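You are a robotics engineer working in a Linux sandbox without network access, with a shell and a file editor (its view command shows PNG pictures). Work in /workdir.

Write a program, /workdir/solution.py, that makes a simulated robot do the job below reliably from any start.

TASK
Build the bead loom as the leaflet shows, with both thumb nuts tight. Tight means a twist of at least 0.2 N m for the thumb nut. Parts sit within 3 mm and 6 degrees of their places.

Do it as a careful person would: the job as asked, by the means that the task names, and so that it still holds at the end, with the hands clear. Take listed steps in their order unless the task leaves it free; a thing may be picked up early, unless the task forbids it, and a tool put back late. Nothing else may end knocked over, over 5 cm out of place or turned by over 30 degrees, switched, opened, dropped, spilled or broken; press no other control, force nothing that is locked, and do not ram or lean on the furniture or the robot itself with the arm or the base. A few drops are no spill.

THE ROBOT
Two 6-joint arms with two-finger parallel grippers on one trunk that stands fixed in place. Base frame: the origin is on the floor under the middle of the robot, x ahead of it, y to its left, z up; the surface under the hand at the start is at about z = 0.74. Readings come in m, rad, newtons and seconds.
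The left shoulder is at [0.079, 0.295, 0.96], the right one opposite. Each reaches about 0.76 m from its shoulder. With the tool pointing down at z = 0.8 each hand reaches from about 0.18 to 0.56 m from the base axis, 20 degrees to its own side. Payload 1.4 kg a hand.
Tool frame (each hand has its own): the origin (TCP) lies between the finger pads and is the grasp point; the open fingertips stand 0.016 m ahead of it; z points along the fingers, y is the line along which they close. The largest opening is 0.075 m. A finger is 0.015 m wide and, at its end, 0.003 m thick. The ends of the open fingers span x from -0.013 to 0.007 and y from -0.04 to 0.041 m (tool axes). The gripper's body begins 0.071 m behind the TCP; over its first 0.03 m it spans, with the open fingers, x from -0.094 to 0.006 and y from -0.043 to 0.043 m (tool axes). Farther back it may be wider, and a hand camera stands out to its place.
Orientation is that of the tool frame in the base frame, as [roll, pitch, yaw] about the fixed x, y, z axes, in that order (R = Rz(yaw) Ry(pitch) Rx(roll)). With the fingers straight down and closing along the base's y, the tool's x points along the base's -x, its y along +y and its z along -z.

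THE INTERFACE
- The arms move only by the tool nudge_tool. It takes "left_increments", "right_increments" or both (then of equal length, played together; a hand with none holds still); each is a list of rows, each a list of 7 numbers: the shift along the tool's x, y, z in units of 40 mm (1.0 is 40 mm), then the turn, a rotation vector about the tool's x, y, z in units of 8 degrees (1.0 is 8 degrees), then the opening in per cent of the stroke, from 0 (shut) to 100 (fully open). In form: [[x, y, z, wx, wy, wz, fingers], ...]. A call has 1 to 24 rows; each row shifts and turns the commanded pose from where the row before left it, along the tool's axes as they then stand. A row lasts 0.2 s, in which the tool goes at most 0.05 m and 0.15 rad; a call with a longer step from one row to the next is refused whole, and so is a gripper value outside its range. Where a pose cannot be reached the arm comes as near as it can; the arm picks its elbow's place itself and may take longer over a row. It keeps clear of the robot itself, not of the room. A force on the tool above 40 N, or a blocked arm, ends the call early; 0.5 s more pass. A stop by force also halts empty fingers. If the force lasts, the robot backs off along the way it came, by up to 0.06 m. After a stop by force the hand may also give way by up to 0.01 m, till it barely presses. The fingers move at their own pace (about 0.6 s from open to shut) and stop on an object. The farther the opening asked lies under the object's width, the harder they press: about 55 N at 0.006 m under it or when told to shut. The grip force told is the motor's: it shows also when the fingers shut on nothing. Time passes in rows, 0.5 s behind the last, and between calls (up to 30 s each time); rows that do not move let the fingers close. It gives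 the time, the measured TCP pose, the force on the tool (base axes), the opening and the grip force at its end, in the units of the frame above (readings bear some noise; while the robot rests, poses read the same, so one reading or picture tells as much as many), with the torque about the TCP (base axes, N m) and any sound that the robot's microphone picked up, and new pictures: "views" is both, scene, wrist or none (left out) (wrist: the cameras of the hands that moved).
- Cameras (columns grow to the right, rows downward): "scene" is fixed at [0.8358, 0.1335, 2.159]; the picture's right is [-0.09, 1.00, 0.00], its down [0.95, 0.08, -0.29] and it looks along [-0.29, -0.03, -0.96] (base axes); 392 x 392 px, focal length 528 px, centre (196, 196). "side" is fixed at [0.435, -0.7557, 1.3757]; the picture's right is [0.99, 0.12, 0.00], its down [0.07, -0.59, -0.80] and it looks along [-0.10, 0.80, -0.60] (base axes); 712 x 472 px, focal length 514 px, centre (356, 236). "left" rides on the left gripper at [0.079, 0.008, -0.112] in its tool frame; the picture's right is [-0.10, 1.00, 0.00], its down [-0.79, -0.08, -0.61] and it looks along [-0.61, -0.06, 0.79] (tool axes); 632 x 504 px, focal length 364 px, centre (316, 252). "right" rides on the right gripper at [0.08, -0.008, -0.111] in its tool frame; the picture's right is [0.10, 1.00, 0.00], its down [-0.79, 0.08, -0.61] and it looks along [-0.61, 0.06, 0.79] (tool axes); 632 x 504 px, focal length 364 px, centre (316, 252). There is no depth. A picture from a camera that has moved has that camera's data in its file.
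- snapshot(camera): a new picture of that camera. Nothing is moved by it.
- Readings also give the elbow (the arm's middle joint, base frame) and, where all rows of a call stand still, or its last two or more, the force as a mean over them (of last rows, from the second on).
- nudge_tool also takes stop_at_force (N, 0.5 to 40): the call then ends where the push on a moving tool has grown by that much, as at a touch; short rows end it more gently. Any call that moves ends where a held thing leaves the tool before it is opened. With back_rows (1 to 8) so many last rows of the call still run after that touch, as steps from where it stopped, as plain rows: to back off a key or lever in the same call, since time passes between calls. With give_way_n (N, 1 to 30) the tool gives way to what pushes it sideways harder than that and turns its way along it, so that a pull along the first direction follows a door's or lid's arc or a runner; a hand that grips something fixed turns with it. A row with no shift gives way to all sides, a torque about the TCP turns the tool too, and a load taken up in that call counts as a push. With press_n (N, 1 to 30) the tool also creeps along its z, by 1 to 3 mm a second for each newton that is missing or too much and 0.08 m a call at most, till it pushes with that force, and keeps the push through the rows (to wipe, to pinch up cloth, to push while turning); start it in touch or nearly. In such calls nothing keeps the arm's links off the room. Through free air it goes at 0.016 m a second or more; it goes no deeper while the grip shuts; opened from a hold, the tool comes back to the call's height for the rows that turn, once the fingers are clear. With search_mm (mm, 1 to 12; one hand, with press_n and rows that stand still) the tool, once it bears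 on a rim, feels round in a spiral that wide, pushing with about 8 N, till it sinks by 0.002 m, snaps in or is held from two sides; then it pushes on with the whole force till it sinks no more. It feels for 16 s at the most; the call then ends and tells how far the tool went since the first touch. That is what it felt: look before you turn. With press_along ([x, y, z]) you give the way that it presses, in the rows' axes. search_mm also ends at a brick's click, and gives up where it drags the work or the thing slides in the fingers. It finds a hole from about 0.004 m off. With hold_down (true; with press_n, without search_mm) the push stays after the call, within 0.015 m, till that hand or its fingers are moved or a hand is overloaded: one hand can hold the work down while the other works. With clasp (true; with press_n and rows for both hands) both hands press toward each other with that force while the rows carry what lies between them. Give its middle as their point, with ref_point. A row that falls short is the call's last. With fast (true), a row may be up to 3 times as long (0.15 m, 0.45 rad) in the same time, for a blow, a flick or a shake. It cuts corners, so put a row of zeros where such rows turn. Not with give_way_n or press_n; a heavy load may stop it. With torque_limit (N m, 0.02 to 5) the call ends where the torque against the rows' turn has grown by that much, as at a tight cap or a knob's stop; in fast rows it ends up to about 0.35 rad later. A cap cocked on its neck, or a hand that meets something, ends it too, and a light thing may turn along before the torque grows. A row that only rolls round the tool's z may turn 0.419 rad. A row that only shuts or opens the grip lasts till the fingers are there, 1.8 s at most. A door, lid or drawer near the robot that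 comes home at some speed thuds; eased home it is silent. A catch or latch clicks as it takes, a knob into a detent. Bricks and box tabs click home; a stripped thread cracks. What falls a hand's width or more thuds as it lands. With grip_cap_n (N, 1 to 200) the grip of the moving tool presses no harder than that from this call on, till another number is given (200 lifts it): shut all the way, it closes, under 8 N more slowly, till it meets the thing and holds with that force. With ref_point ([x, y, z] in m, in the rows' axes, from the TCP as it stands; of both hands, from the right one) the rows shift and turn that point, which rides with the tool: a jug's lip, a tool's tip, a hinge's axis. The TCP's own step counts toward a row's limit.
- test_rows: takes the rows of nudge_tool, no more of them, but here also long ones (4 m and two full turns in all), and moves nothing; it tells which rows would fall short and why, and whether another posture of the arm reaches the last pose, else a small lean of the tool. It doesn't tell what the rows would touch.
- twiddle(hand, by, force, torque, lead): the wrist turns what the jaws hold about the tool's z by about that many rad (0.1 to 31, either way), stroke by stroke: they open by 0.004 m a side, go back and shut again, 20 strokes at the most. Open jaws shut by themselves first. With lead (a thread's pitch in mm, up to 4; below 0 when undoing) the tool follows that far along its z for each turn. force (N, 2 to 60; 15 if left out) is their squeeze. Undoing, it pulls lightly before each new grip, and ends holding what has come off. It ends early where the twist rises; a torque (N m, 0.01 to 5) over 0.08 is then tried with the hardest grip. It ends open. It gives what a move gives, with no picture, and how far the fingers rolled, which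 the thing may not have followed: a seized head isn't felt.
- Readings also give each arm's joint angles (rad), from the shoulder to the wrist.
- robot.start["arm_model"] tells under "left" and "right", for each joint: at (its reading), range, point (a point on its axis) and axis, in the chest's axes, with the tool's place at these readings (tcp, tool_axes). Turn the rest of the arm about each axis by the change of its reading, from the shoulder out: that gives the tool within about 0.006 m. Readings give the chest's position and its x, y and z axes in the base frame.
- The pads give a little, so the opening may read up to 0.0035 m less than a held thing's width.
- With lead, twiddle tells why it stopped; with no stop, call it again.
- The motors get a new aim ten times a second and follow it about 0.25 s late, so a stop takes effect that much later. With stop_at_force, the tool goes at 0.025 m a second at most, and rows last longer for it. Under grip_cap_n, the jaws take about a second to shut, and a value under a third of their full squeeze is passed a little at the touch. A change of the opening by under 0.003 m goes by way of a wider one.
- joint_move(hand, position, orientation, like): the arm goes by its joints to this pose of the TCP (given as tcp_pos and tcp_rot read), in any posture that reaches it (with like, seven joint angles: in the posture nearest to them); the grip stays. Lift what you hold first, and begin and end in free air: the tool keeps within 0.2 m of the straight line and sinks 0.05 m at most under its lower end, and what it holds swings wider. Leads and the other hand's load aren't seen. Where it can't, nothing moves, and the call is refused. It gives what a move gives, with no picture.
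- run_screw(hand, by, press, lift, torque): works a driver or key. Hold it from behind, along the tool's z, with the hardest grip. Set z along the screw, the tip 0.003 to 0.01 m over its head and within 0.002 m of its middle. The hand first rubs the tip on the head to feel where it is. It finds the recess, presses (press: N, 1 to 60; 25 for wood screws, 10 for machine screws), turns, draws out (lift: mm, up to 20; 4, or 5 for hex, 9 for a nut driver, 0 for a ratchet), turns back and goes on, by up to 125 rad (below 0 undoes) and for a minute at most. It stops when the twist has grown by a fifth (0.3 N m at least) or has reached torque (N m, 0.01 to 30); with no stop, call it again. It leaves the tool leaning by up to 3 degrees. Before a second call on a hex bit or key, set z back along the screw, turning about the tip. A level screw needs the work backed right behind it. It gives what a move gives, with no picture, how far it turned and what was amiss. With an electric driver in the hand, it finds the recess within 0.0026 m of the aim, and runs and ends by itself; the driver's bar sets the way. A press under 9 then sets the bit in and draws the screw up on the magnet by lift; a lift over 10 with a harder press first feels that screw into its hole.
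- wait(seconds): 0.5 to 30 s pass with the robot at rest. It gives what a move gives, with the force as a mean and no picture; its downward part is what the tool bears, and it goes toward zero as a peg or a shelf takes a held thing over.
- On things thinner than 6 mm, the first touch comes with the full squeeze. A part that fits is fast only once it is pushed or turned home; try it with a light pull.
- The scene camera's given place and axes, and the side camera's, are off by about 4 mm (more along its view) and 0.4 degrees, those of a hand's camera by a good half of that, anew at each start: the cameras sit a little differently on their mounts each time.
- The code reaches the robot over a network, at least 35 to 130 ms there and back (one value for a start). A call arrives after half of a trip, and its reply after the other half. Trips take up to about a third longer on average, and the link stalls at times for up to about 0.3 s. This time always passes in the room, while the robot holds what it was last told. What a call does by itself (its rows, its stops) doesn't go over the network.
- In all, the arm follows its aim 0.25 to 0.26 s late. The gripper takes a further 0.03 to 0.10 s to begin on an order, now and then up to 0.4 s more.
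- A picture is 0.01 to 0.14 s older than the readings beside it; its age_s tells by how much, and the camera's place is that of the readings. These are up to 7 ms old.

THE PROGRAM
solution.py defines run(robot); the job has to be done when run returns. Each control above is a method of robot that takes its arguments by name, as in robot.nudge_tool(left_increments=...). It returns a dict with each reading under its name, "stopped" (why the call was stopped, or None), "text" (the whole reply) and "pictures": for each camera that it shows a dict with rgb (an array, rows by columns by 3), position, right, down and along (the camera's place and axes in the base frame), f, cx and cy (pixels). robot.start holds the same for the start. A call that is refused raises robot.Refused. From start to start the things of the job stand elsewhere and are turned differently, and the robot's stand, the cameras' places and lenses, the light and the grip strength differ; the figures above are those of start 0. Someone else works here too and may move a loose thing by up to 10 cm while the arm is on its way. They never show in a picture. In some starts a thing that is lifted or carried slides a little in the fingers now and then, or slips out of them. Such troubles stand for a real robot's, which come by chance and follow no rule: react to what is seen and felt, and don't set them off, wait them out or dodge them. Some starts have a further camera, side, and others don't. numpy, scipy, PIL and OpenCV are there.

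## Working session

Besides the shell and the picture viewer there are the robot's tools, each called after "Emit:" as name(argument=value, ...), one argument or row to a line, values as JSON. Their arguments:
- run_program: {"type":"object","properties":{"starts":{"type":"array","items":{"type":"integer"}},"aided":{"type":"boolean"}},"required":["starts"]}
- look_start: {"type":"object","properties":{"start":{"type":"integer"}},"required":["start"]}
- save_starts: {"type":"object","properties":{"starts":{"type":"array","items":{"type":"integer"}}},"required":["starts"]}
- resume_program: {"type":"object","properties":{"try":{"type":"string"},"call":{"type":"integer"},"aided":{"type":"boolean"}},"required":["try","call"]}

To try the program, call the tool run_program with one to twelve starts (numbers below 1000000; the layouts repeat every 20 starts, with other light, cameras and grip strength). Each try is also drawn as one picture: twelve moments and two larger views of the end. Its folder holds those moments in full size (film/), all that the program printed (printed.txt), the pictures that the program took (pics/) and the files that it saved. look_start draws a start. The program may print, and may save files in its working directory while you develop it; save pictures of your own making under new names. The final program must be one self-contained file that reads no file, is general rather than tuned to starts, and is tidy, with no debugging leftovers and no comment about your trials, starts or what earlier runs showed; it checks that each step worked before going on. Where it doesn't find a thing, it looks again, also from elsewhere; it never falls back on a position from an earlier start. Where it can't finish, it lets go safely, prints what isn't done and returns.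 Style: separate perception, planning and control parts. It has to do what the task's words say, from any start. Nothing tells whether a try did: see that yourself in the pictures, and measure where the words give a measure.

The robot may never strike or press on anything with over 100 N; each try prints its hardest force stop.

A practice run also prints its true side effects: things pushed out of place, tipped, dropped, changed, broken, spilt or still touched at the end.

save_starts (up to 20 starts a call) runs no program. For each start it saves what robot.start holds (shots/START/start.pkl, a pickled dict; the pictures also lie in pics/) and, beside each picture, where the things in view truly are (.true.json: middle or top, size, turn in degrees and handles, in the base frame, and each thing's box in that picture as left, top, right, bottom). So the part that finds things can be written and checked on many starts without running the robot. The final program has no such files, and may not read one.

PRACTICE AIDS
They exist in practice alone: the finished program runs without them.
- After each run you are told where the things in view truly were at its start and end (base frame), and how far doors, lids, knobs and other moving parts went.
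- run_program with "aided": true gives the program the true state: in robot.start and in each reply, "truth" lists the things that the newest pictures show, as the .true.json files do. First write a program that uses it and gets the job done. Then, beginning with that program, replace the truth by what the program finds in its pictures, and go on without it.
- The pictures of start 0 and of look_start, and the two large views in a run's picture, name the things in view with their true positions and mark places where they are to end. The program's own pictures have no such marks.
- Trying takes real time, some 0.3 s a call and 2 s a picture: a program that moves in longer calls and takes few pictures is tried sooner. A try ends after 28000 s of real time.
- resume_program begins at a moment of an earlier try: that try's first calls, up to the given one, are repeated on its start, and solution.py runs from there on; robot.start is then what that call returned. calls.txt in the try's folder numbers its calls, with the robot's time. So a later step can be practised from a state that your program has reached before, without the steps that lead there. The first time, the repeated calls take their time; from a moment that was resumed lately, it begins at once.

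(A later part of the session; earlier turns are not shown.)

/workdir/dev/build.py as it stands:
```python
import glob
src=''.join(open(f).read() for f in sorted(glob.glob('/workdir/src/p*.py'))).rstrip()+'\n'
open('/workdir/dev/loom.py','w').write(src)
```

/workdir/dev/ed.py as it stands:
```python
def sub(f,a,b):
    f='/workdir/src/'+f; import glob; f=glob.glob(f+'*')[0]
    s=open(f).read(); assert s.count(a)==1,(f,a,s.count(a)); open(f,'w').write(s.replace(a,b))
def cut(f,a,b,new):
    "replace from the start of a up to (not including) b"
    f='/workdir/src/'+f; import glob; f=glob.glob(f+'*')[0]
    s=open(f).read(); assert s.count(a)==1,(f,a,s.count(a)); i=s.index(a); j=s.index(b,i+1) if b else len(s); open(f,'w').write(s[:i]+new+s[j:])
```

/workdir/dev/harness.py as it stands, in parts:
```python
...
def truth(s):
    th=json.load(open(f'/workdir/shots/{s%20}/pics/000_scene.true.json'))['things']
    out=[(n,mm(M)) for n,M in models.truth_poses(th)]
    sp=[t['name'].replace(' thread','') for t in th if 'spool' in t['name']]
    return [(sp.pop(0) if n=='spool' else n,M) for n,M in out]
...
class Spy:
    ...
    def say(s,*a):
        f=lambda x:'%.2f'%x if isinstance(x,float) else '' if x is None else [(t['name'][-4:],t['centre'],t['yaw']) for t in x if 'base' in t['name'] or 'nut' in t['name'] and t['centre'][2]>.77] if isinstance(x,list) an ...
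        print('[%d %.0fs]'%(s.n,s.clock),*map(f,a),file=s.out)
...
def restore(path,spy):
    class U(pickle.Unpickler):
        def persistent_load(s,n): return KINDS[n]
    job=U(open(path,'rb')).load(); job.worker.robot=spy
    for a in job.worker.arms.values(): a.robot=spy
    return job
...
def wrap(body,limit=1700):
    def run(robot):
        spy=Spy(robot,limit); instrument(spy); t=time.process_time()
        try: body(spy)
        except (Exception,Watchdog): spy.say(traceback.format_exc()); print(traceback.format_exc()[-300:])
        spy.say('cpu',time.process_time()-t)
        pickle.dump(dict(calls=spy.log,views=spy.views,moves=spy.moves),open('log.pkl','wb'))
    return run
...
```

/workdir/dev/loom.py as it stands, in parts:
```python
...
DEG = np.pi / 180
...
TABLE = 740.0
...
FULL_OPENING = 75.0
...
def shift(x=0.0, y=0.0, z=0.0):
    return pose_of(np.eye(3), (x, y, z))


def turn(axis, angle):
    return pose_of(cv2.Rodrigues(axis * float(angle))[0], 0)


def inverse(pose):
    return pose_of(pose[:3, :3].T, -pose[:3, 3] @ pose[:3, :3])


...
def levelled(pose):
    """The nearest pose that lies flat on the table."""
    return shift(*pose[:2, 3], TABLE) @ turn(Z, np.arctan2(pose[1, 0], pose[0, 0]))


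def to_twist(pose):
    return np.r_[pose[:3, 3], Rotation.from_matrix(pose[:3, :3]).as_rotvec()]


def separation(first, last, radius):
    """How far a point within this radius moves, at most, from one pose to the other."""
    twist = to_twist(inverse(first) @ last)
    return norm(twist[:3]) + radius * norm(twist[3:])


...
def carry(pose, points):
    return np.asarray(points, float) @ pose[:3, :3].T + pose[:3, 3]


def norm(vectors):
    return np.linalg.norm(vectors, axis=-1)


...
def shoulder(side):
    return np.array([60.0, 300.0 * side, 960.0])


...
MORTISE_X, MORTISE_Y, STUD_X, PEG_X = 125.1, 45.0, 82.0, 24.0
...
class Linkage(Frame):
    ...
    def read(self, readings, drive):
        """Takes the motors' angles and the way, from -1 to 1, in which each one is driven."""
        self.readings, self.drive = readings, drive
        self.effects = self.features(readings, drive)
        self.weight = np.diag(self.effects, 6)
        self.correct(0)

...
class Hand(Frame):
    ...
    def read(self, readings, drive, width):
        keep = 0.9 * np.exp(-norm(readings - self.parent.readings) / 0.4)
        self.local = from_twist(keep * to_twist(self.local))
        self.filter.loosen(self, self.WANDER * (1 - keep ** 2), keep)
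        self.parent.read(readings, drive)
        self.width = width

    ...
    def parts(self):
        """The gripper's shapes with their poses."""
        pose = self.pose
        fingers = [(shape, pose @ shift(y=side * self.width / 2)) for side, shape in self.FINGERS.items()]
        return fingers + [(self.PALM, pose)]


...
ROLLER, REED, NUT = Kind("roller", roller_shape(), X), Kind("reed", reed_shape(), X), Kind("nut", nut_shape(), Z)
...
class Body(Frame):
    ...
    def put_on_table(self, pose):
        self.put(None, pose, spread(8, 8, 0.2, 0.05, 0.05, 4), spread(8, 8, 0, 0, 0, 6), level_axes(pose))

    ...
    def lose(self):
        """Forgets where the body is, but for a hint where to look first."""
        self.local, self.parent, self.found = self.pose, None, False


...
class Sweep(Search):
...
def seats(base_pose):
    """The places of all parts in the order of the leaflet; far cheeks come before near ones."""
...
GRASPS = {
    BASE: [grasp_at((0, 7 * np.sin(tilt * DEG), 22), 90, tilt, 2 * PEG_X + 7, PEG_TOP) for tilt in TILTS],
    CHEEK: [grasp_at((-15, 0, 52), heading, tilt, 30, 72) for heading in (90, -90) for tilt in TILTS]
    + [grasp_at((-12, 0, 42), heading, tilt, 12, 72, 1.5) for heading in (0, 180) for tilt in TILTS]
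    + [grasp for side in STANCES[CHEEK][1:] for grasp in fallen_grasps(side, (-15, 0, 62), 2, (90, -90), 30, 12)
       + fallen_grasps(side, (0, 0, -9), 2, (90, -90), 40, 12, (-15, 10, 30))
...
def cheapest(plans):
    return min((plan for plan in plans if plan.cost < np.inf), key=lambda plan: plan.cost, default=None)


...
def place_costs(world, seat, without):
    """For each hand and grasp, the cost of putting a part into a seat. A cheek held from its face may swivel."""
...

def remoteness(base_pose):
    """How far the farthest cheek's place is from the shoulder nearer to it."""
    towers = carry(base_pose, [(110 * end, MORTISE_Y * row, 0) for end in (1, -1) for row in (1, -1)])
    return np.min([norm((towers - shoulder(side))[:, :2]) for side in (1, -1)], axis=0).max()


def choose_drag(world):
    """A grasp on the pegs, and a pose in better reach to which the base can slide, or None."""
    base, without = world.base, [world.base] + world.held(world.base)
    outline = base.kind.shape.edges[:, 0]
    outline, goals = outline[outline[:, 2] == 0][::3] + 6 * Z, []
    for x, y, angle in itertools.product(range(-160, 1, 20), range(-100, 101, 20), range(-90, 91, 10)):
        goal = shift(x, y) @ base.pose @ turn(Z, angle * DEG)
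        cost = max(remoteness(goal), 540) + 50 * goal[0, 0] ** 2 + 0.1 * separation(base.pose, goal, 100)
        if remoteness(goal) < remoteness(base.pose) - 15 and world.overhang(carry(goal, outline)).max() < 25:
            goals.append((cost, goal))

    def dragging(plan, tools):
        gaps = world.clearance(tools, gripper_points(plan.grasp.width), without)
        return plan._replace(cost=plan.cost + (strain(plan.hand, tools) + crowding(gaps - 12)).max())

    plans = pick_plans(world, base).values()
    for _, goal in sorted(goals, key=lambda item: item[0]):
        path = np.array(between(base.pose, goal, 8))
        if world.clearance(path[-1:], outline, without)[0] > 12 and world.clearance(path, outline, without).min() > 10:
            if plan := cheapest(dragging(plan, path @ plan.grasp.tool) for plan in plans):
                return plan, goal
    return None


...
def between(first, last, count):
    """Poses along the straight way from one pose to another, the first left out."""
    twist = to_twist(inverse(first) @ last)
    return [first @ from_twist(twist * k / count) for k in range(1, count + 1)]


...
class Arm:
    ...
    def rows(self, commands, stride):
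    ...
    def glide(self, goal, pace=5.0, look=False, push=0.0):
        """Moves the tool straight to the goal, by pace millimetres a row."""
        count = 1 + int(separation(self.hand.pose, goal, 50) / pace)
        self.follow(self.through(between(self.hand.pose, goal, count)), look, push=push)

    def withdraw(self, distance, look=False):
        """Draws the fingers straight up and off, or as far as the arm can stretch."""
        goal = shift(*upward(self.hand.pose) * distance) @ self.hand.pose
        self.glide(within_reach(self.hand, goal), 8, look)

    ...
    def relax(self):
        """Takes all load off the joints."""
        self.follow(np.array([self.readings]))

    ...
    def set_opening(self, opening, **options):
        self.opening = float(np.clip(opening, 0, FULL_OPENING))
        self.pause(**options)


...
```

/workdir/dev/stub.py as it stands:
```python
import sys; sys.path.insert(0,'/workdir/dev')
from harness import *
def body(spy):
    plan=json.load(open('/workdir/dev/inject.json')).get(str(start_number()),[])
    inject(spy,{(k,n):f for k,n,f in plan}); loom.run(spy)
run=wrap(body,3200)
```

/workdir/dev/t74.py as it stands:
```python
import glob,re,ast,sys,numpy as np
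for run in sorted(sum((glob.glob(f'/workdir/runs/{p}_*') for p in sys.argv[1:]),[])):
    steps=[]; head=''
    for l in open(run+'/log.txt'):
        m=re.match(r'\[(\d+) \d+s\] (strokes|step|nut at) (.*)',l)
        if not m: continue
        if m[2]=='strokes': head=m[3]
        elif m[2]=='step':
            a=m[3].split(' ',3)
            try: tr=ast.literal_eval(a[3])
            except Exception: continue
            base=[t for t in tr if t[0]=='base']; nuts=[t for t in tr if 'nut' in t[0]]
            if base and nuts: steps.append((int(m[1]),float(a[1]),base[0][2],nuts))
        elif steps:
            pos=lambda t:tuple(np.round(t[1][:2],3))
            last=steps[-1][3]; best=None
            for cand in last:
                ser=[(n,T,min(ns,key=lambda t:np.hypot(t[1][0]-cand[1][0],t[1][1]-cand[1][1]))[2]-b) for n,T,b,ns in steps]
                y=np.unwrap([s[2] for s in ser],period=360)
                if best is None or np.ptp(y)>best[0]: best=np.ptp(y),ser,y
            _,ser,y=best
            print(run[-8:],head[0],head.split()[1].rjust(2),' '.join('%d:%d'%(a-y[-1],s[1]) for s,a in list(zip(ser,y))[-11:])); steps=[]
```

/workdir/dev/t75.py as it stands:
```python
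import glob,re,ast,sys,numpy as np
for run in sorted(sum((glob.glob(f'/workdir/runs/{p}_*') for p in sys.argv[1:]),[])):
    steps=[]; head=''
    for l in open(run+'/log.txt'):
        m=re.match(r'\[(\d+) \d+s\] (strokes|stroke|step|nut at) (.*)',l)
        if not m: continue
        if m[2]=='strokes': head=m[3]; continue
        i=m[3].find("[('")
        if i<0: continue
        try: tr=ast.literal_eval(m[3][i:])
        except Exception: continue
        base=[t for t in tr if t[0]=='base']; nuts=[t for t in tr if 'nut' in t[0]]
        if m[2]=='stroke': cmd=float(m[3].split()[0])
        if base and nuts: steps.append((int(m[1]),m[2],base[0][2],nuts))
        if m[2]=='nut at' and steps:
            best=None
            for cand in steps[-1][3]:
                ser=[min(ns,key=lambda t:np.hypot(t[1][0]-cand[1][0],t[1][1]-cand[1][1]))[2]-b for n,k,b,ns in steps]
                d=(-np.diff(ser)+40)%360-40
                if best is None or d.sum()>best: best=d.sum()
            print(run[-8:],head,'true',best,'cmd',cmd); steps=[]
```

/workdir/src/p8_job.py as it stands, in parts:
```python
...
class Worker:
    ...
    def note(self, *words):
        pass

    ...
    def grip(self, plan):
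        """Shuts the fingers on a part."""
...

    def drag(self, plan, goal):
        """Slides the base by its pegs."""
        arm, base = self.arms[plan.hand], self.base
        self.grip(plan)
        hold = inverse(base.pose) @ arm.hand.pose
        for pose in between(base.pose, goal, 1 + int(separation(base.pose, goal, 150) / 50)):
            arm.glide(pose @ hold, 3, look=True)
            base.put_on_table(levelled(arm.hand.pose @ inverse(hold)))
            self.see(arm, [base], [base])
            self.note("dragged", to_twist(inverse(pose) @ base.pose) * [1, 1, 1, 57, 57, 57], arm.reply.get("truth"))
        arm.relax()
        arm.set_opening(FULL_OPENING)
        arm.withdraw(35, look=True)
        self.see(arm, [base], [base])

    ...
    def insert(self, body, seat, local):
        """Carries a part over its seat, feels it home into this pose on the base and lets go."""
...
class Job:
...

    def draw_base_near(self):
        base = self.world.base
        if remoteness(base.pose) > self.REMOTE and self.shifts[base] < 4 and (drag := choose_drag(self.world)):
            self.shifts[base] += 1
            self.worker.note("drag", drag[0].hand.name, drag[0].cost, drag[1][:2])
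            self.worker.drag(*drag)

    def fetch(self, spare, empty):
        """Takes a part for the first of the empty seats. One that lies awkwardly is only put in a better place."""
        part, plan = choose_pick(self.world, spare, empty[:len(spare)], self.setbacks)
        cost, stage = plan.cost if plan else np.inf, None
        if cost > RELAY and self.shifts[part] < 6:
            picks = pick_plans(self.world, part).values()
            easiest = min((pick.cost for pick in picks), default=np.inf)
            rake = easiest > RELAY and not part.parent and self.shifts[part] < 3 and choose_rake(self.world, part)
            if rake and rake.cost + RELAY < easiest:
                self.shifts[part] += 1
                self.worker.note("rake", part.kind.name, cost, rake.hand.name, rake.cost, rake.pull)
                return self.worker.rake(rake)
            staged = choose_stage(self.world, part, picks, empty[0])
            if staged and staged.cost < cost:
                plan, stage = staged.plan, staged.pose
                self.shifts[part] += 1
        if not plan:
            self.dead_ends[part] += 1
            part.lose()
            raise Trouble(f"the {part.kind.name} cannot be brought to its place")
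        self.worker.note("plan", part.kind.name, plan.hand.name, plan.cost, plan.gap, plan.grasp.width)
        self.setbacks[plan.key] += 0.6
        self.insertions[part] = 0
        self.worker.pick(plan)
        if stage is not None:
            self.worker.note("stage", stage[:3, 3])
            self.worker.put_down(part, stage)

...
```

```bash
cd /workdir && grep  "drag\|TROUBLE\|!!\|strokes" runs/042_start182/log.txt | cut -c1-190 | head -30; echo; grep  "drag\|TROUBLE\|!!\|strokes" runs/042_start159/log.txt | cut -c1-190 | head; python dev/t74.py 042; python dev/t75.py 042
```

```text
[21 68s] drag right 7.32 [[  1.   -0.3   0.  520.5]
[32 91s] dragged [ 5.3 -4.2 -0.3  0.  -0.  -1.7] [('base', [0.546, -0.047, 0.766], 8.0)]
[33 94s] dragged [ 5.1 -5.  -0.2  0.  -0.1 -2. ] [('base', [0.527, -0.048, 0.766], 13.0)]
[56 145s] drag left 6.57 [[  0.7  -0.7   0.  506.6]
[69 176s] dragged [-5.  -3.6 -0.5 -0.  -0.  -3.4] [('base', [0.517, -0.033, 0.766], 19.0)]
[70 180s] dragged [-9.5 -5.4 -0.4 -0.  -0.  -7.1] [('base', [0.508, -0.017, 0.766], 25.0)]
[71 184s] dragged [-10.9  -5.7  -0.4  -0.1  -0.  -10.8] [('base', [0.502, 0.001, 0.766], 31.0)]
[210 477s] strokes right 45 395 325
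[376 861s] drag left 1.61 [[  0.6  -0.8  -0.  501. ]
[388 888s] dragged [ 0.2  0.9 -0.3 -0.1 -0.  -9.4] [('base', [0.502, 0.003, 0.766], 32.0), (' nut', [0.571, 0.046, 0.787], 112.0), (' nut', [0.431, -0.04, 0.793], -175.0)]
[389 890s] !! nudge_tool | stopped in row 5 (left hand): the held thing left the tool; the commanded pose is now the measured one
[390 891s] TROUBLE stopped in row 5 (left hand): the held thing left the tool; the commanded pose is now the measured one
[393 895s] drag left 1.60 [[  0.6  -0.8  -0.  500.6]
[400 907s] dragged [ -5.5   0.4  -0.3   0.1  -0.  -10.5] [('base', [0.493, -0.002, 0.766], 31.0), (' nut', [0.563, 0.039, 0.787], 111.0), (' nut', [0.422, -0.044, 0.793], -177.0)]
[401 909s] !! nudge_tool | stopped in row 8 (left hand): the held thing left the tool; the commanded pose is now the measured one
[402 910s] TROUBLE stopped in row 8 (left hand): the held thing left the tool; the commanded pose is now the measured one
[407 923s] strokes right 20 270 110
[515 1186s] !! nudge_tool | stopped in row 10 (right hand): the held thing left the tool; the commanded pose is now the measured one
[516 1186s] TROUBLE stopped in row 10 (right hand): the held thing left the tool; the commanded pose is now the measured one

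[165 369s] TROUBLE the nut is not where it was
[166 370s] !! nudge_tool | stopped in row 1 (left hand): the held thing left the tool; the commanded pose is now the measured one
[167 371s] TROUBLE stopped in row 1 (left hand): the held thing left the tool; the commanded pose is now the measured one
[199 453s] strokes left 20 290 140
[295 692s] strokes right 25 490 405
start148 l 20 47:18 37:21 28:28 24:33 20:30 17:40 13:41 10:45 7:47 3:51 0:58
start148 r 20 54:14 44:13 35:24 26:28 22:33 18:36 14:40 11:45 7:45 3:52 0:59
start159 l 20 39:18 30:30 26:33 22:31 19:34 15:38 12:40 9:47 6:49 3:52 0:57
start159 r 25 54:17 43:15 35:24 26:33 21:30 17:40 14:40 10:47 7:49 3:55 0:59
start182 r 45 32:27 28:31 25:29 21:35 18:38 14:39 11:42 10:47 7:47 3:53 0:56
start182 r 20 48:15 39:19 29:27 25:34 22:37 18:35 14:41 11:43 7:43 4:54 0:53
start148 left 20 320 160 true 2212.0 cmd 2080.0
start148 right 20 160 65 true 2211.0 cmd 2190.0
start159 left 20 290 140 true 2210.0 cmd 2100.0
start159 right 25 490 405 true 2214.0 cmd 2215.0
start182 right 45 395 325 true 2212.0 cmd 2240.0
start182 right 20 270 110 true 2213.0 cmd 2080.0
```

View /workdir/runs/042_start162/film.png

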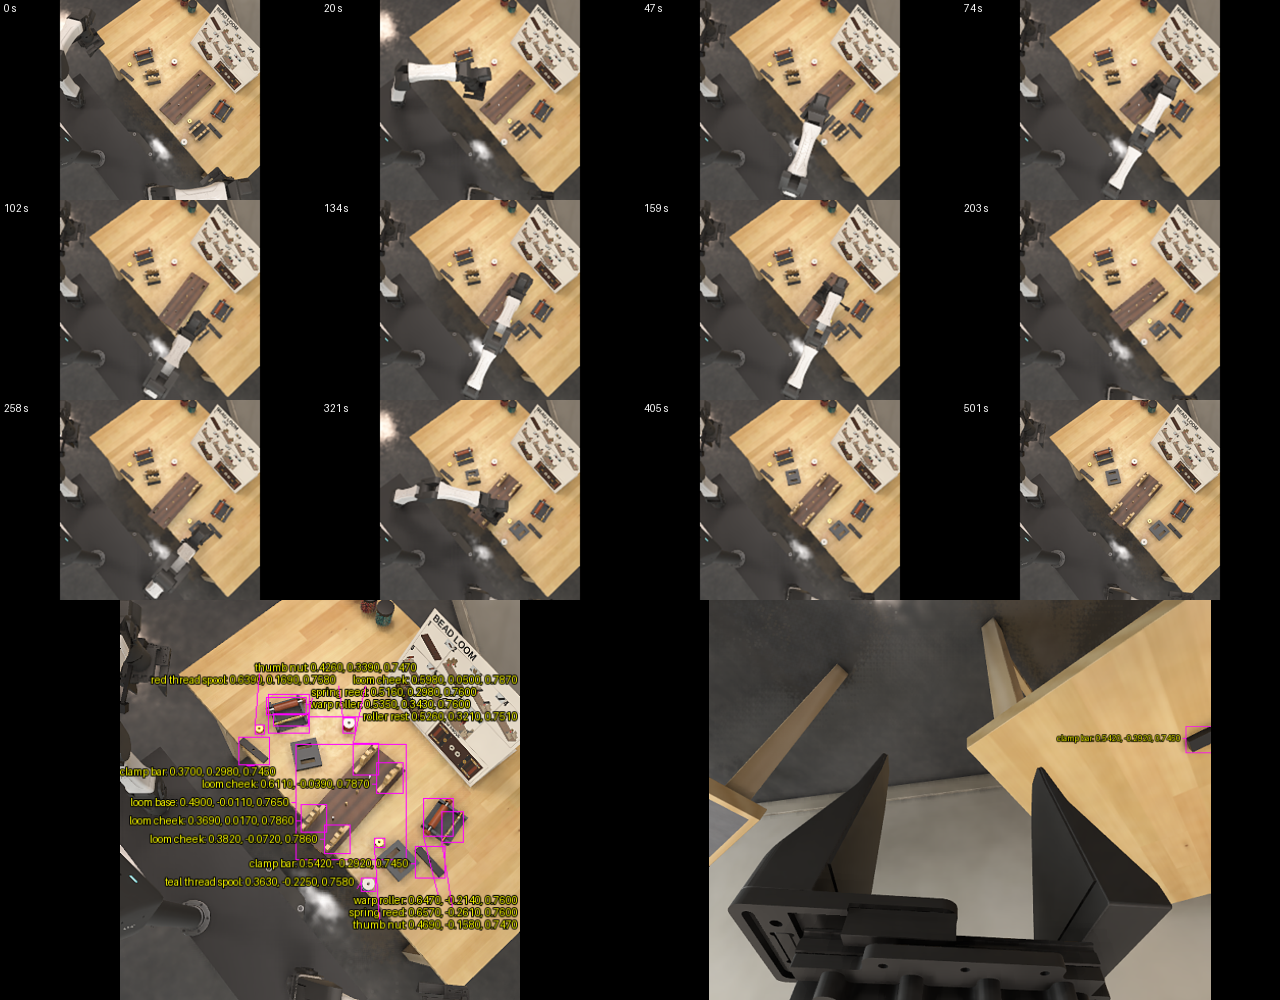

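```bash
cd /workdir && ls runs/042_start162/ck_* | head -4; grep -n "BASE_TOP\|PEG_X\|PEG_TOP\|STUD_X\|^BASE\b\|BASE =" src/p1_shapes.py | head; sed -n '/^class Body/,/^class World/p' src/p4_world.py; sed -n '/^class Hand/,$p' src/p2_estimate.py | head -70; sed -n '/^class Chain\|^class Joints\|^class Linkage/,/^class Hand/p' src/p2_estimate.py
```

```text
runs/042_start162/ck_021.pkl
runs/042_start162/ck_054.pkl
runs/042_start162/ck_070.pkl
runs/042_start162/ck_084.pkl
99:MORTISE_X, MORTISE_Y, STUD_X, PEG_X = 125.1, 45.0, 82.0, 24.0
100:BASE_TOP, STUD_TOP, PEG_TOP = 16.4, 51.2, 47.6
106:    shape.box(about(0, 175), about(0, 63.85), (0, BASE_TOP))
110:            shape.prism(rectangle(about(end * MORTISE_X, 20.45), about(row * MORTISE_Y, 6.4))[::-1], [BASE_TOP])
111:        shape.lathe([(2.9, BASE_TOP), (2.9, STUD_TOP - 1), (1.9, STUD_TOP), (0, STUD_TOP)], [2], shift(end * STUD_X))
112:        shape.lathe([(3.4, BASE_TOP), (3.4, PEG_TOP - 1.5), (1.9, PEG_TOP), (0, PEG_TOP)], [2], shift(end * PEG_X))
class Body(Frame):
    """A thing on the table, in another thing or in a hand."""

    def __init__(self, estimates, kind):
        super().__init__(estimates, None, SAME, np.zeros((6, 6)))
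        self.kind, self.slack = kind, np.zeros((6, 6))
        self.found, self.origin, self.misses = False, None, 0  # origin is the pose from which it was taken

    @property
    def known(self):
        return self.found and (not isinstance(self.parent, Body) or self.parent.known)

    def put(self, parent, local, cov, slack, axes=SAME):
        """Sets the pose anew. cov is its uncertainty and slack how it may be moved, both in these axes."""
        convert = adjoint(axes)
        if self.kind.axis is not None:
            convert[3:] -= np.outer(self.kind.axis, self.kind.axis @ convert[3:])
        self.parent, self.local, self.found, self.misses = parent, local, True, 0
        self.slack = convert @ slack @ convert.T
        self.filter.loosen(self, convert @ cov @ convert.T, keep=0)

    def put_on_table(self, pose):
        self.put(None, pose, spread(8, 8, 0.2, 0.05, 0.05, 4), spread(8, 8, 0, 0, 0, 6), level_axes(pose))

    def put_on_things(self, pose):
        self.put(None, pose, spread(8, 8, 6, 8, 8, 4), spread(5, 5, 3, 4, 4, 5), level_axes(pose))

    def put_at(self, pose, flat):
        (self.put_on_table if flat else self.put_on_things)(pose)

    def lose(self):
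        """Forgets where the body is, but for a hint where to look first."""
        self.local, self.parent, self.found = self.pose, None, False


class World:
class Hand(Frame):
    """The true tool frame: the linkage's, plus a small error that changes as the arm moves."""

    WANDER = spread(0.7, 0.7, 0.7, 0.2, 0.2, 0.2)
    FINGERS, PALM, JAWS = {side: finger_shape(side) for side in (1, -1)}, palm_shape(), open_jaws_shape()

    def __init__(self, estimates, name):
        side = SIDES[name]
        super().__init__(estimates, Linkage(estimates, side), SAME, self.WANDER)
        mount = shift(79.5, 7.9 * side, -111.4) @ turn(Z, (90 + 5.6 * side) * DEG) @ turn(X, -37.74 * DEG)
        self.camera = Frame(estimates, self, mount, spread(2.5, 2.5, 3.5, 0.3, 0.3, 0.3))
        self.name, self.side, self.width = name, side, FULL_OPENING

    def read(self, readings, drive, width):
        keep = 0.9 * np.exp(-norm(readings - self.parent.readings) / 0.4)
        self.local = from_twist(keep * to_twist(self.local))
        self.filter.loosen(self, self.WANDER * (1 - keep ** 2), keep)
        self.parent.read(readings, drive)
        self.width = width

    def readings_at(self, tool, drive=np.zeros(6)):
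        """The motor angles at which the tool truly has this pose."""
        return self.parent.readings_at(tool @ inverse(self.local), drive)

    def pose_at(self, readings):
        """The pose that the tool truly has at these motor angles."""
        linkage = self.parent
        q = readings + linkage.features(readings, np.zeros(6)) @ linkage.terms
        return linkage.parent.pose @ tool_pose(self.side, q) @ self.local

    def parts(self):
        """The gripper's shapes with their poses."""
        pose = self.pose
        fingers = [(shape, pose @ shift(y=side * self.width / 2)) for side, shape in self.FINGERS.items()]
        return fingers + [(self.PALM, pose)]


class Linkage(Frame):
    """An arm's joints, which differ from their readings by offset, sag under weight and backlash."""

    MASSES = [(1, (0, 0, 132), 1.2), (2, (120, 0, 50), 0.9), (3, (20, 0, -50), 0.45), (4, (0, 0, -30), 0.4),
              (5, (0, 0, -90), 0.7)]

    def __init__(self, estimates, side):
        mount = Frame(estimates, None, SAME, spread(5, 5, 3, 0.1, 0.1, 0.5))
        sigmas = np.r_[[30] * 6, 0, 1, 2.5, 6, 6, 0, [2.5] * 6] / 1000
        super().__init__(estimates, mount, SAME, np.diag(sigmas ** 2))
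        self.side = side
        self.terms = np.r_[[0] * 6, 0, 1.3, 3, 7, 7, 0, -2.5, [0] * 5] / 1000
        self.read(np.zeros(6), np.zeros(6))

    def features(self, q, drive):
        links = link_poses(self.side, q)
        twists, torque = joint_twists(self.side, links), np.zeros(6)
        for link, centre, mass in self.MASSES:
            weight = -9.81e-3 * mass * Z
            torque[:link + 1] += (np.r_[weight, np.cross(carry(links[link], centre), weight)] @ twists)[:link + 1]
        return np.hstack([np.eye(6), np.diag(torque), np.diag(drive)])

    def read(self, readings, drive):
        """Takes the motors' angles and the way, from -1 to 1, in which each one is driven."""
        self.readings, self.drive = readings, drive
        self.effects = self.features(readings, drive)
        self.weight = np.diag(self.effects, 6)
        self.correct(0)

    def correct(self, step):
        self.terms = self.terms + step
        self.links = link_poses(self.side, self.readings + self.effects @ self.terms)
        self.local = self.links[-1]

    def own_jacobian(self):
        return adjoint(self.parent.pose) @ joint_twists(self.side, self.links) @ self.effects

    def true_angles(self, tools):
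        return joint_angles(self.side, inverse(self.parent.pose) @ tools)

    def readings_at(self, tool, drive=np.zeros(6)):
        q = self.true_angles(tool)
        return q - self.features(q - self.terms[:6], drive) @ self.terms if np.isfinite(q).all() else q


class Hand(Frame):
```

```bash
cd /workdir && cat > solution.py <<'EOF'
import sys; sys.path.insert(0,'/workdir/dev')
from harness import *
def body(spy):
    job=restore('/workdir/runs/042_start162/ck_021.pkl',spy); w=job.worker; base=w.base
    for a in w.arms.values(): a.read(spy.start,a.command)
    plan,goal=choose_drag(w.world); arm=w.arms[plan.hand]
    w.grip(plan); p0=arm.hand.pose; b0=base.pose; hold=inverse(b0)@p0
    def tell(tag,P):
        b=[t for t in arm.reply['truth'] if 'base' in t['name']][0]
        spy.say(tag,'hand',(arm.hand.pose-P)[:3,3],to_twist(inverse(P)@arm.hand.pose)[3:]/DEG,'F',np.array(arm.reply[arm.name+'_wrist_force']),str(b['centre']),b['yaw'],b.get('tilt'),arm.hand.width)
    for f in (0,2,3,4,5,6,7):
        arm.glide(p0,3,look=True,push=-f); tell('push %d'%f,p0)
    for pose in between(b0,goal,3):
        arm.glide(pose@hold,3,look=True,push=-6); tell('move %s %.1f'%(pose[:2,3],np.degrees(np.arctan2(pose[1,0],pose[0,0]))),pose@hold)
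    arm.glide(goal@hold,3,look=True); tell('down',goal@hold)
    arm.relax(); arm.set_opening(FULL_OPENING); arm.withdraw(35,look=True); tell('off',goal@hold)
run=wrap(body,3200)
EOF
```

```text
(no output)
```

Emit:
resume_program(
  try="042_start162",
  call=21,
  aided=true,
)

```text
start 162: the program ran to its end; ended at 108 s after 23 calls; force stops 0; side effects: none; picture: runs/043_start162/film.png
truly, at the start (base frame, m): loom base middle [0.56, -0.043, 0.766], turned 5.0 degrees; loom cheek middle [0.485, 0.21, 0.785], turned -28.0 degrees; loom cheek middle [0.462, 0.168, 0.785], turned -28.0 degrees; warp roller middle [0.535, 0.343, 0.76], turned -113.0 degrees; spring reed middle [0.516, 0.298, 0.76], turned -113.0 degrees; clamp bar middle [0.37, 0.298, 0.745], turned 8.0 degrees; teal thread spool middle [0.363, -0.225, 0.758], turned 133.0 degrees; loom cheek middle [0.466, -0.208, 0.785], turned 0.0 degrees; loom cheek middle [0.466, -0.256, 0.785], turned 0.0 degrees; warp roller middle [0.647, -0.214, 0.76], turned -77.0 degrees; spring reed middle [0.657, -0.261, 0.76], turned -77.0 degrees; clamp bar middle [0.542, -0.292, 0.745], turned 1.0 degrees; red thread spool middle [0.639, 0.169, 0.758], turned 124.0 degrees; thumb nut middle [0.426, 0.339, 0.747], turned 163.0 degrees; thumb nut middle [0.469, -0.158, 0.747], turned 91.0 degrees; roller rest middle [0.526, 0.321, 0.751], turned -113.0 degrees
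truly, at the end (base frame, m): loom base middle [0.523, -0.046, 0.766], turned 14.0 degrees; loom cheek middle [0.485, 0.21, 0.785], turned -28.0 degrees; loom cheek middle [0.462, 0.168, 0.785], turned -28.0 degrees; warp roller middle [0.535, 0.343, 0.76], turned -113.0 degrees; spring reed middle [0.516, 0.298, 0.76], turned -113.0 degrees; clamp bar middle [0.37, 0.298, 0.745], turned 8.0 degrees; teal thread spool middle [0.363, -0.225, 0.758], turned 133.0 degrees; loom cheek middle [0.466, -0.208, 0.785], turned 0.0 degrees; loom cheek middle [0.466, -0.256, 0.785], turned 0.0 degrees; warp roller middle [0.647, -0.214, 0.76], turned -77.0 degrees; spring reed middle [0.657, -0.261, 0.76], turned -77.0 degrees; clamp bar middle [0.542, -0.292, 0.745], turned 1.0 degrees; red thread spool middle [0.639, 0.169, 0.758], turned 124.0 degrees; thumb nut middle [0.426, 0.339, 0.747], turned 163.0 degrees; thumb nut middle [0.469, -0.158, 0.747], turned 91.0 degrees; cheek stand middle [0.475, -0.232, 0.748], turned 0.0 degrees
```

```bash
cd /workdir && grep -v "   see" runs/043_start162/log.txt | cut -c1-200
```

```text
[3 77s] aim [1.8 1.1 2.3] 0.74
[4 80s] aim [-1.6  0.1 -2.1] 0.24
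[5 82s] at grasp [0.  0.8 2.2]
[6 83s] at grasp [-2.6 -0.6 -1.6]
[7 84s] at grasp [2.9 1.3 6. ]
[10 88s] push 0 hand [-0.4  0.9 -0.2] [-0.1  0.  -0.1] F [ 0.9  0.7 -0.7] [0.561, -0.043, 0.766] 5.00 0 54.40
[11 89s] push 2 hand [-0.1 -0.  -0.3] [-0.1  0.1 -0. ] F [ 8.9  2.2 -2.9] [0.561, -0.043, 0.766] 5.00 0 54.40
[12 90s] push 3 hand [ 0.1 -1.1 -0.1] [0.1 0.1 0.1] F [-0.1  0.2 -5. ] [0.561, -0.043, 0.766] 5.00 0 54.40
[13 91s] push 4 hand [-0.3  0.6 -0. ] [-0.3  0.1  0.2] F [-2.1 -0.2 -2.5] [0.561, -0.043, 0.767] 5.00 0 54.40
[14 92s] push 5 hand [ 0.5 -0.2  0.4] [-0. -0. -0.] F [ 5.6  1.4 -4.5] [0.561, -0.043, 0.766] 5.00 0 54.40
[15 93s] push 6 hand [0.7 0.8 3.2] [ 0.1 -0.4 -0.2] F [ 4.6  2.2 -6.1] [0.562, -0.042, 0.769] 5.00 0 54.40
[16 94s] push 7 hand [0.7 0.3 1.7] [ 0.2 -0.4 -0.1] F [-6.  -1.5 -4. ] [0.562, -0.042, 0.769] 5.00 1 54.40
[17 97s] move [546.2 -39.2] 8.2 hand [6.6 1.7 8.2] [ 1.1 -0.7 -0.8] F [ 7.2  1.7 -6.2] [0.555, -0.041, 0.774] 8.00 1 54.40
[18 99s] move [532.6 -39.2] 11.6 hand [5.5 4.8 7.6] [ 1.1 -0.5 -1.3] F [ 7.1  1.9 -5.8] [0.54, -0.038, 0.773] 11.00 2 54.40
[19 102s] move [519.  -39.3] 15.0 hand [6.  1.  9.7] [ 1.2 -0.5 -0.9] F [ 1.6  1.  -6. ] [0.527, -0.042, 0.776] 15.00 1 54.40
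[20 104s] down hand [ 2.2 -3.2  0.9] [ 0.2  0.5 -0. ] F [-1.5 -2.2  2.7] [0.523, -0.046, 0.766] 14.00 0 54.40
[23 108s] off hand [ 3.3 -3.2 34.7] [ 0.3  0.5 -0.2] F [ 0.1  0.5 -2. ] [0.523, -0.046, 0.766] 14.00 0 74.70
[23 108s] cpu 2.14
```

```bash
cd /workdir && cat > dev/t79.py <<'EOF'
import sys; sys.path.insert(0,'/workdir/dev')
from harness import *
import glob
ck=sorted(glob.glob('/workdir/runs/042_start182/ck_*.pkl'))[-1]
job=restore(ck,None); w=job.world
for b in w.bodies:
    if b is not w.base and b.parent is not w.base and b.known: b.lose()
rng=np.random.default_rng(int(sys.argv[1])); rows=[]; t0=time.time()
while time.time()-t0<100:
    x,y,a=rng.uniform(420,600),rng.uniform(-150,150),rng.uniform(0,180)
    P=shift(x,y,TABLE)@turn(Z,a*DEG)
    if not 540<remoteness(P)<670: continue
    w.base.put_on_table(P); out=[]
    for i,seat in enumerate(job.seats[:12]):
        if seat.kind is NUT: continue
        if carry(P@seat.local,np.zeros(3))[0]<450: out.append(0); continue
        later=[job.parts[k] for k in job.parts if k>=i]
        out.append(min(c+GRASPS[seat.kind][k[1]].cost for k,c in place_costs(w,seat,later).items()))
    out=np.array(out); rows.append((remoteness(P),x,y,a,out[:4].max(),out[4:6].max(),out[6:8].max(),out[8:].max()))
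np.save(f'/tmp/map{sys.argv[1]}.npy',rows)
EOF
(python dev/t79.py 1 & python dev/t79.py 2; wait); python - <<'EOF'
import numpy as np
r=np.vstack([np.load(f'/tmp/map{i}.npy') for i in (1,2)]); r=r[r[:,0].argsort()]; print(len(r))
for x in r[r[:,4:].max(1)>7][:70]: print('%3d | %3d %4d %3d | cheek %4.1f bar %4.1f roller %4.1f reed %4.1f'%tuple(x))
EOF
```

```text
385
554 | 466  127 157 | cheek  1.9 bar 14.5 roller  5.3 reed  2.0
565 | 473  128 141 | cheek  2.3 bar  7.8 roller  4.0 reed  1.5
568 | 478  133 173 | cheek  2.4 bar 12.5 roller  5.1 reed  2.0
571 | 489 -144  14 | cheek  2.0 bar  inf roller  5.2 reed  2.2
574 | 484 -123  27 | cheek  2.0 bar  inf roller  5.2 reed  2.6
581 | 497 -148  38 | cheek  2.5 bar  7.1 roller  5.0 reed  1.9
582 | 492 -119  26 | cheek  2.3 bar  inf roller  5.3 reed  3.2
586 | 470   -4 176 | cheek  2.6 bar  9.8 roller  5.0 reed  2.2
590 | 497  116 150 | cheek  2.4 bar  inf roller  5.4 reed  2.5
592 | 486  -74  19 | cheek  2.4 bar  inf roller  5.3 reed  2.9
593 | 502  119 150 | cheek  2.5 bar  inf roller  5.5 reed  2.7
594 | 514 -147  26 | cheek  2.4 bar  inf roller  5.3 reed  4.8
597 | 485   78   4 | cheek  3.3 bar 10.9 roller  4.9 reed  2.2
600 | 488    1   3 | cheek  3.0 bar  inf roller  6.6 reed  3.9
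601 | 518  134 155 | cheek  2.7 bar  inf roller  6.5 reed  4.5
602 | 512 -130 175 | cheek  2.8 bar 12.9 roller  4.9 reed  2.4
606 | 511  117 139 | cheek  3.1 bar 11.4 roller  5.5 reed  1.9
606 | 482   -2  12 | cheek  2.8 bar  inf roller  5.9 reed  2.4
608 | 486   18 163 | cheek  3.0 bar  8.3 roller  5.7 reed  2.1
608 | 503  -78  29 | cheek  2.5 bar  inf roller  6.3 reed  2.7
609 | 507  -86  23 | cheek  2.5 bar  inf roller  6.5 reed  3.4
609 | 519  127   0 | cheek  3.1 bar  inf roller  5.6 reed  4.7
614 | 502   56 155 | cheek  2.9 bar  9.9 roller  7.0 reed  2.3
614 | 535 -142  15 | cheek  2.7 bar  inf roller  7.4 reed  4.8
615 | 528 -127  27 | cheek  2.8 bar  inf roller  6.4 reed  4.8
615 | 533  140 122 | cheek  3.5 bar 11.5 roller  4.0 reed  1.6
615 | 528  124 165 | cheek  3.0 bar  inf roller 11.9 reed  5.0
615 | 533 -146  35 | cheek  3.1 bar  inf roller  5.5 reed  4.7
618 | 492  -44 175 | cheek  3.7 bar 10.8 roller  5.0 reed  2.3
618 | 512   87 179 | cheek  3.5 bar  inf roller  6.1 reed  4.7
620 | 522 -102 171 | cheek  3.5 bar 15.8 roller  5.1 reed  2.9
621 | 518  -63  18 | cheek  3.1 bar  inf roller 12.7 reed  4.4
622 | 505   21   1 | cheek  3.4 bar  inf roller  8.4 reed  5.1
624 | 525  101 130 | cheek  2.5 bar  8.8 roller  4.0 reed  1.5
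624 | 505   26 159 | cheek  3.1 bar 10.1 roller  6.4 reed  2.3
624 | 546  145  22 | cheek  4.6 bar  inf roller  5.8 reed  2.8
625 | 518   10 178 | cheek  3.5 bar  inf roller 12.1 reed  5.3
626 | 521   81  11 | cheek  4.4 bar  inf roller  6.1 reed  3.2
627 | 542  137 132 | cheek  4.0 bar  inf roller  6.9 reed  2.3
628 | 539  127   8 | cheek  4.0 bar  inf roller  6.9 reed  4.8
628 | 531  -98  60 | cheek  2.2 bar  inf roller  2.2 reed  1.3
628 | 592   91  83 | cheek  2.7 bar  8.8 roller  1.1 reed  1.6
629 | 531 -102  46 | cheek  3.4 bar  inf roller  6.2 reed  2.2
630 | 544 -117  18 | cheek  3.0 bar  inf roller 12.9 reed  5.2
631 | 529   68  23 | cheek 10.3 bar  inf roller  5.9 reed  2.4
631 | 515  -41 158 | cheek  4.1 bar  7.2 roller  5.3 reed  2.0
631 | 545 -111  67 | cheek  2.4 bar 12.2 roller  2.3 reed  1.5
632 | 533   95 167 | cheek  3.5 bar  inf roller 12.4 reed  5.5
633 | 548  139 137 | cheek  4.0 bar  inf roller  8.7 reed  3.6
633 | 547  105  27 | cheek 12.0 bar  inf roller  6.0 reed  2.5
634 | 544  -96  71 | cheek  2.1 bar 12.6 roller  1.5 reed  1.0
634 | 544 -120 169 | cheek  4.1 bar  inf roller  6.0 reed  3.9
635 | 530  -74  18 | cheek  3.2 bar  inf roller 12.8 reed  5.3
635 | 512   28 155 | cheek  3.4 bar  9.5 roller  6.5 reed  2.2
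635 | 514  -52 179 | cheek  4.0 bar  inf roller  6.4 reed  4.6
636 | 513   33 150 | cheek  3.5 bar  8.9 roller  6.2 reed  2.1
637 | 513  -31  28 | cheek  3.1 bar  inf roller  7.6 reed  2.4
637 | 540 -101  35 | cheek  3.2 bar  inf roller 13.2 reed  3.9
637 | 533  -85  10 | cheek  3.4 bar  inf roller 12.0 reed  5.0
638 | 537  -78 161 | cheek  5.4 bar 11.5 roller  5.8 reed  2.5
638 | 516  -14 172 | cheek  3.8 bar  inf roller  7.0 reed  3.7
638 | 530  -64 163 | cheek  5.3 bar 12.5 roller  5.9 reed  2.6
638 | 538  -89 168 | cheek  4.4 bar  inf roller  6.3 reed  3.4
639 | 536  -84 169 | cheek  4.4 bar  inf roller  6.4 reed  3.4
639 | 527  -71  47 | cheek  2.8 bar  inf roller  4.2 reed  1.6
639 | 526    0   6 | cheek  3.9 bar  inf roller 12.5 reed  5.6
640 | 552  114  20 | cheek  7.1 bar  inf roller  6.7 reed  3.6
640 | 540   57  29 | cheek  7.8 bar  inf roller  6.2 reed  2.3
640 | 520   22  23 | cheek  3.8 bar  inf roller  6.2 reed  2.4
641 | 538   87   7 | cheek  4.7 bar  inf roller  8.6 reed  5.1
```

```bash
cd /workdir && cat > dev/t80.py <<'EOF'
import sys; sys.path.insert(0,'/workdir/dev')
from harness import *
r=np.vstack([np.load(f'/tmp/map{i}.npy') for i in (1,2)])
Ps=[shift(x,y,TABLE)@turn(Z,a*DEG) for _,x,y,a,*_ in r]
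def wr(P,k):
    pts=carry(P,[(82*e,k*s,0) for e in (1,-1) for s in (1,-1)])
    d=np.array([norm((pts-shoulder(side))[:,:2]) for side in (1,-1)]).reshape(2,2,2)
    return d.min((0,2)).max()
for k in (60,80,100,120,150):
    v=np.array([wr(P,k) for P in Ps]); bad=r[:,5]>9; dead=~np.isfinite(r[:,5])
    print(k,'min bad %.0f min dead %.0f'%(v[bad].min(),v[dead].min()),'good above dead-min',((v>v[dead].min())&~bad).sum(),'good above bad-min',((v>v[bad].min())&~bad).sum(),'of',(~bad).sum())
k=120
for s in range(20):
    P=[M for n,M in truth(s) if 'base' in n][0]; print(s,'%.0f %.0f'%(remoteness(P),wr(P,k)),end=' | ')
print()
for x,y,a in ((490,-11,8),(505,0,31),(488,-4,29),(503,21,45),(523,-46,14),(505,-24,-45)): P=shift(x,y,TABLE)@turn(Z,a*DEG); print(x,y,a,'%.0f %.0f'%(remoteness(P),wr(P,k)))
v=np.array([wr(P,k) for P in Ps])
for lo in range(420,520,10): m=(v>=lo)&(v<lo+10); print(lo,m.sum(),np.sort(r[m,5])[::max(1,m.sum()//10)], r[m,5].max() if m.any() else '')
EOF
python dev/t80.py
```

```text
60 min bad 520 min dead 537 good above dead-min 17 good above bad-min 45 of 244
80 min bad 518 min dead 526 good above dead-min 11 good above bad-min 23 of 244
100 min bad 501 min dead 507 good above dead-min 21 good above bad-min 34 of 244
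120 min bad 481 min dead 487 good above dead-min 36 good above bad-min 45 of 244
150 min bad 451 min dead 457 good above dead-min 50 good above bad-min 61 of 244
0 559 413 | 1 520 387 | 2 671 610 | 3 551 423 | 4 525 393 | 5 562 419 | 6 550 420 | 7 520 387 | 8 556 424 | 9 518 394 | 10 514 389 | 11 532 418 | 12 539 421 | 13 576 423 | 14 548 415 | 15 556 428 | 16 569 436 | 17 523 393 | 18 513 377 | 19 603 449 | 
490 -11 8 604 527
505 0 31 629 479
488 -4 29 618 469
503 21 45 600 438
523 -46 14 627 555
505 -24 -45 600 439
420 21 [0.2 0.3 0.3 0.4 0.4 0.4 0.5 0.6 0.8 0.9 0.9] 0.9473273688873022
430 23 [0.3 0.4 0.4 0.5 0.7 0.7 0.9 0.9 0.9 1.  1.  1.1] 1.071607429958616
440 25 [0.4 0.6 0.9 1.  1.  1.  1.  1.1 1.1 1.1 1.2 1.2 1.3] 1.2817570824611202
450 24 [0.4 0.9 1.  1.1 1.1 1.2 1.2 1.3 1.3 1.3 1.4 1.5] 1.6048427075147207
460 27 [0.5 0.6 1.3 1.3 1.4 1.5 1.5 1.6 1.7 1.8 1.8 2.2 2.3 3.8] 3.816256811564641
470 16 [0.9 1.5 1.5 1.7 1.9 1.9 1.9 2.  2.  2.  2.2 2.6 3.5 4.8 7.3 7.3] 7.329644971106975
480 21 [ 1.3  1.7  2.2  2.3  2.5  3.   5.9  7.3  8.9 12.6  inf] inf
490 25 [1.8 2.2 2.5 4.1 4.1 5.6 6.4 8.5 9.1 inf inf inf inf] inf
500 27 [ 1.1  2.9  3.8  8.3  8.8  8.9  9.   9.3 11.2  inf  inf  inf  inf  inf] inf
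510 22 [ 6.5  9.5  9.9 10.3 11.1 11.5  inf  inf  inf  inf  inf] inf
```

```bash
cd /workdir/dev && grep -n "def levelled" -A8 ../src/*.py | cut -c1-150; grep -n "def overhang" -A6 ../src/p4*.py; grep -n "def mark_borders" -A10 ../src/p4*.py; cat > e80.py <<'EOF'
from ed import *
cut('p6','def remoteness','    base, without = world.base','''def remoteness(base_pose):
    """How far the hardest place on the base is from the shoulder nearer to it.

    A hand can lean toward a cheek's place from any side, but toward a clamp bar's only along the bar.
    """
    def distances(x, y):
        points = carry(base_pose, [(x * end, y * row, 0) for end in (1, -1) for row in (1, -1)])
        return np.min([norm((points - shoulder(side))[:, :2]) for side in (1, -1)], axis=0).reshape(2, 2)

    return max(distances(110, MORTISE_Y).max(), distances(STUD_X, 80).min(1).max() + 105)


def choose_base_move(world):
    """A grasp on the pegs, and a pose in better reach to which the base has a free way, or None."""
''')
sub('p6','def dragging(plan, tools)','def moving(plan, tools)')
sub('p6','cheapest(dragging(plan,','cheapest(moving(plan,')
cut('p8','    def drag(self','        arm.relax()\n        arm.set_opening(FULL_OPENING)','''    def move_base(self, plan, goal):
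        """Carries the base by its pegs, just off the table. The lifting force is trimmed to its weight on the way."""
        arm, base = self.arms[plan.hand], self.base
        self.grip(plan)
        hold, weight = inverse(base.pose) @ arm.hand.pose, 4.5
        for pose in [base.pose] * 4 + between(base.pose, goal, 1 + int(separation(base.pose, goal, 150) / 25)):
            lifted = shift(z=6) @ pose @ hold
            arm.glide(lifted, 3, look=self.robot.start.get("truth") is not None, push=-weight)
            self.note("moved", (arm.hand.pose - lifted)[:3, 3], weight, pose[:2, 3], np.degrees(np.arctan2(pose[1, 0], pose[0, 0])), arm.reply.get("truth"))
            weight += np.clip((lifted - arm.hand.pose)[2, 3] / 6, -1, 1)
            base.put_on_table(pose)
        arm.glide(goal @ hold, 3, push=1.0)
        base.put_on_table(levelled(arm.hand.pose @ inverse(hold)))
''')
cut('p8','    def draw_base_near','    def fetch','''    def draw_base_near(self):
        """Moves the base if it is hard to reach. Each dead end that the job has met lowers the bar for that."""
        base = self.world.base
        if remoteness(base.pose) > self.REMOTE - 25 * self.dead_ends.total() and self.shifts[base] < 6:
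            if move := choose_base_move(self.world):
                self.shifts[base] += 1
                self.worker.note("drag", move[0].hand.name, move[0].cost, move[1][:2, 3], remoteness(base.pose), remoteness(move[1]))
                self.worker.move_base(*move)

''')
EOF
python e80.py && cd .. && python dev/build.py && cp dev/stub.py solution.py && sed -n '/def move_base/,/def rake/p' src/p8*.py && python - <<'EOF'
import sys; sys.path.insert(0,'/workdir/dev')
from harness import *
for s in range(20):
    P=[M for n,M in truth(s) if 'base' in n][0]; print(s,'%.0f'%remoteness(P),end=' | ')
import glob
for ck in ['042_start162/ck_021','042_start162/ck_054','042_start162/ck_101','042_start162/ck_164','042_start182/ck_056','039_start142/ck_254']:
    f=glob.glob(f'/workdir/runs/{ck}.pkl')
    if not f: continue
    w=restore(f[0],None).world; t=time.time(); d=choose_base_move(w); P=w.base.pose
    print('\n',ck,P[:2,3],'%.0f %.0f'%(np.degrees(np.arctan2(P[1,0],P[0,0])),remoteness(P)),'->',d and (d[0].hand.name,'%.1f'%d[0].cost,d[1][:2,3],'%.0f %.0f'%(np.degrees(np.arctan2(d[1][1,0],d[1][0,0])),remoteness(d[1]))),'%.1fs'%(time.time()-t),end='')
EOF
```

```text
../src/p0_geometry.py:62:def levelled(pose):
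../src/p0_geometry.py-63-    """The nearest pose that lies flat on the table."""
../src/p0_geometry.py-64-    return shift(*pose[:2, 3], TABLE) @ turn(Z, np.arctan2(pose[1, 0], pose[0, 0]))
../src/p0_geometry.py-65-
../src/p0_geometry.py-66-
../src/p0_geometry.py-67-def to_twist(pose):
../src/p0_geometry.py-68-    return np.r_[pose[:3, 3], Rotation.from_matrix(pose[:3, :3]).as_rotvec()]
../src/p0_geometry.py-69-
../src/p0_geometry.py-70-
115:    def overhang(self, points):
116-        """How far points lie outside the borders."""
117-        return (points[..., :2] @ self.borders[:, :2].T + self.borders[:, 2]).max(-1)
118-
119-    def clearance(self, poses, points, without=()):
120-        """For each pose, how far points that ride with it stay from the table and the things."""
121-        points = points @ poses[:, :3, :3].transpose(0, 2, 1) + poses[:, None, :3, 3]
110:    def mark_borders(self):
111-        """Takes the ground that the things span as the part of the table that is sure to be there."""
112-        corners = np.vstack([carry(body.pose, body.kind.hull) for body in self.things()])
113-        self.borders = ConvexHull(corners[:, :2]).equations
114-
115-    def overhang(self, points):
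116-        """How far points lie outside the borders."""
117-        return (points[..., :2] @ self.borders[:, :2].T + self.borders[:, 2]).max(-1)
118-
119-    def clearance(self, poses, points, without=()):
120-        """For each pose, how far points that ride with it stay from the table and the things."""
    def move_base(self, plan, goal):
        """Carries the base by its pegs, just off the table. The lifting force is trimmed to its weight on the way."""
        arm, base = self.arms[plan.hand], self.base
        self.grip(plan)
        hold, weight = inverse(base.pose) @ arm.hand.pose, 4.5
        for pose in [base.pose] * 4 + between(base.pose, goal, 1 + int(separation(base.pose, goal, 150) / 25)):
            lifted = shift(z=6) @ pose @ hold
            arm.glide(lifted, 3, look=self.robot.start.get("truth") is not None, push=-weight)
            self.note("moved", (arm.hand.pose - lifted)[:3, 3], weight, pose[:2, 3], np.degrees(np.arctan2(pose[1, 0], pose[0, 0])), arm.reply.get("truth"))
            weight += np.clip((lifted - arm.hand.pose)[2, 3] / 6, -1, 1)
            base.put_on_table(pose)
        arm.glide(goal @ hold, 3, push=1.0)
        base.put_on_table(levelled(arm.hand.pose @ inverse(hold)))
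        arm.relax()
        arm.set_opening(FULL_OPENING)
        arm.withdraw(35, look=True)
        self.see(arm, [base], [base])

    def rake(self, plan):
0 559 | 1 522 | 2 722 | 3 561 | 4 531 | 5 562 | 6 558 | 7 526 | 8 563 | 9 530 | 10 526 | 11 552 | 12 556 | 13 576 | 14 553 | 15 556 | 16 574 | 17 531 | 18 513 | 19 603 | 
 042_start162/ck_021 [559.  -39.3] 5 722 -> ('right', '24.2', array([519. , -19.3]), '25 648') 1.0s
 042_start162/ck_054 [524.8 -44.2] 13 686 -> ('right', '4.1', array([504.8, -24.2]), '-47 598') 0.6s
 042_start162/ck_101 [488.2 -21.9] 13 644 -> ('right', '2.0', array([488.2, -21.9]), '-47 583') 0.6s
 042_start162/ck_164 [489.4  -8.7] 8 649 -> ('right', '2.1', array([489.4, -28.7]), '-52 574') 0.5s
 042_start182/ck_056 [526.6 -42.8] 12 689 -> ('left', '6.6', array([506.6,  17.2]), '42 608') 0.6s
 039_start142/ck_254 [486.   10.8] 32 607 -> None 0.5s
```

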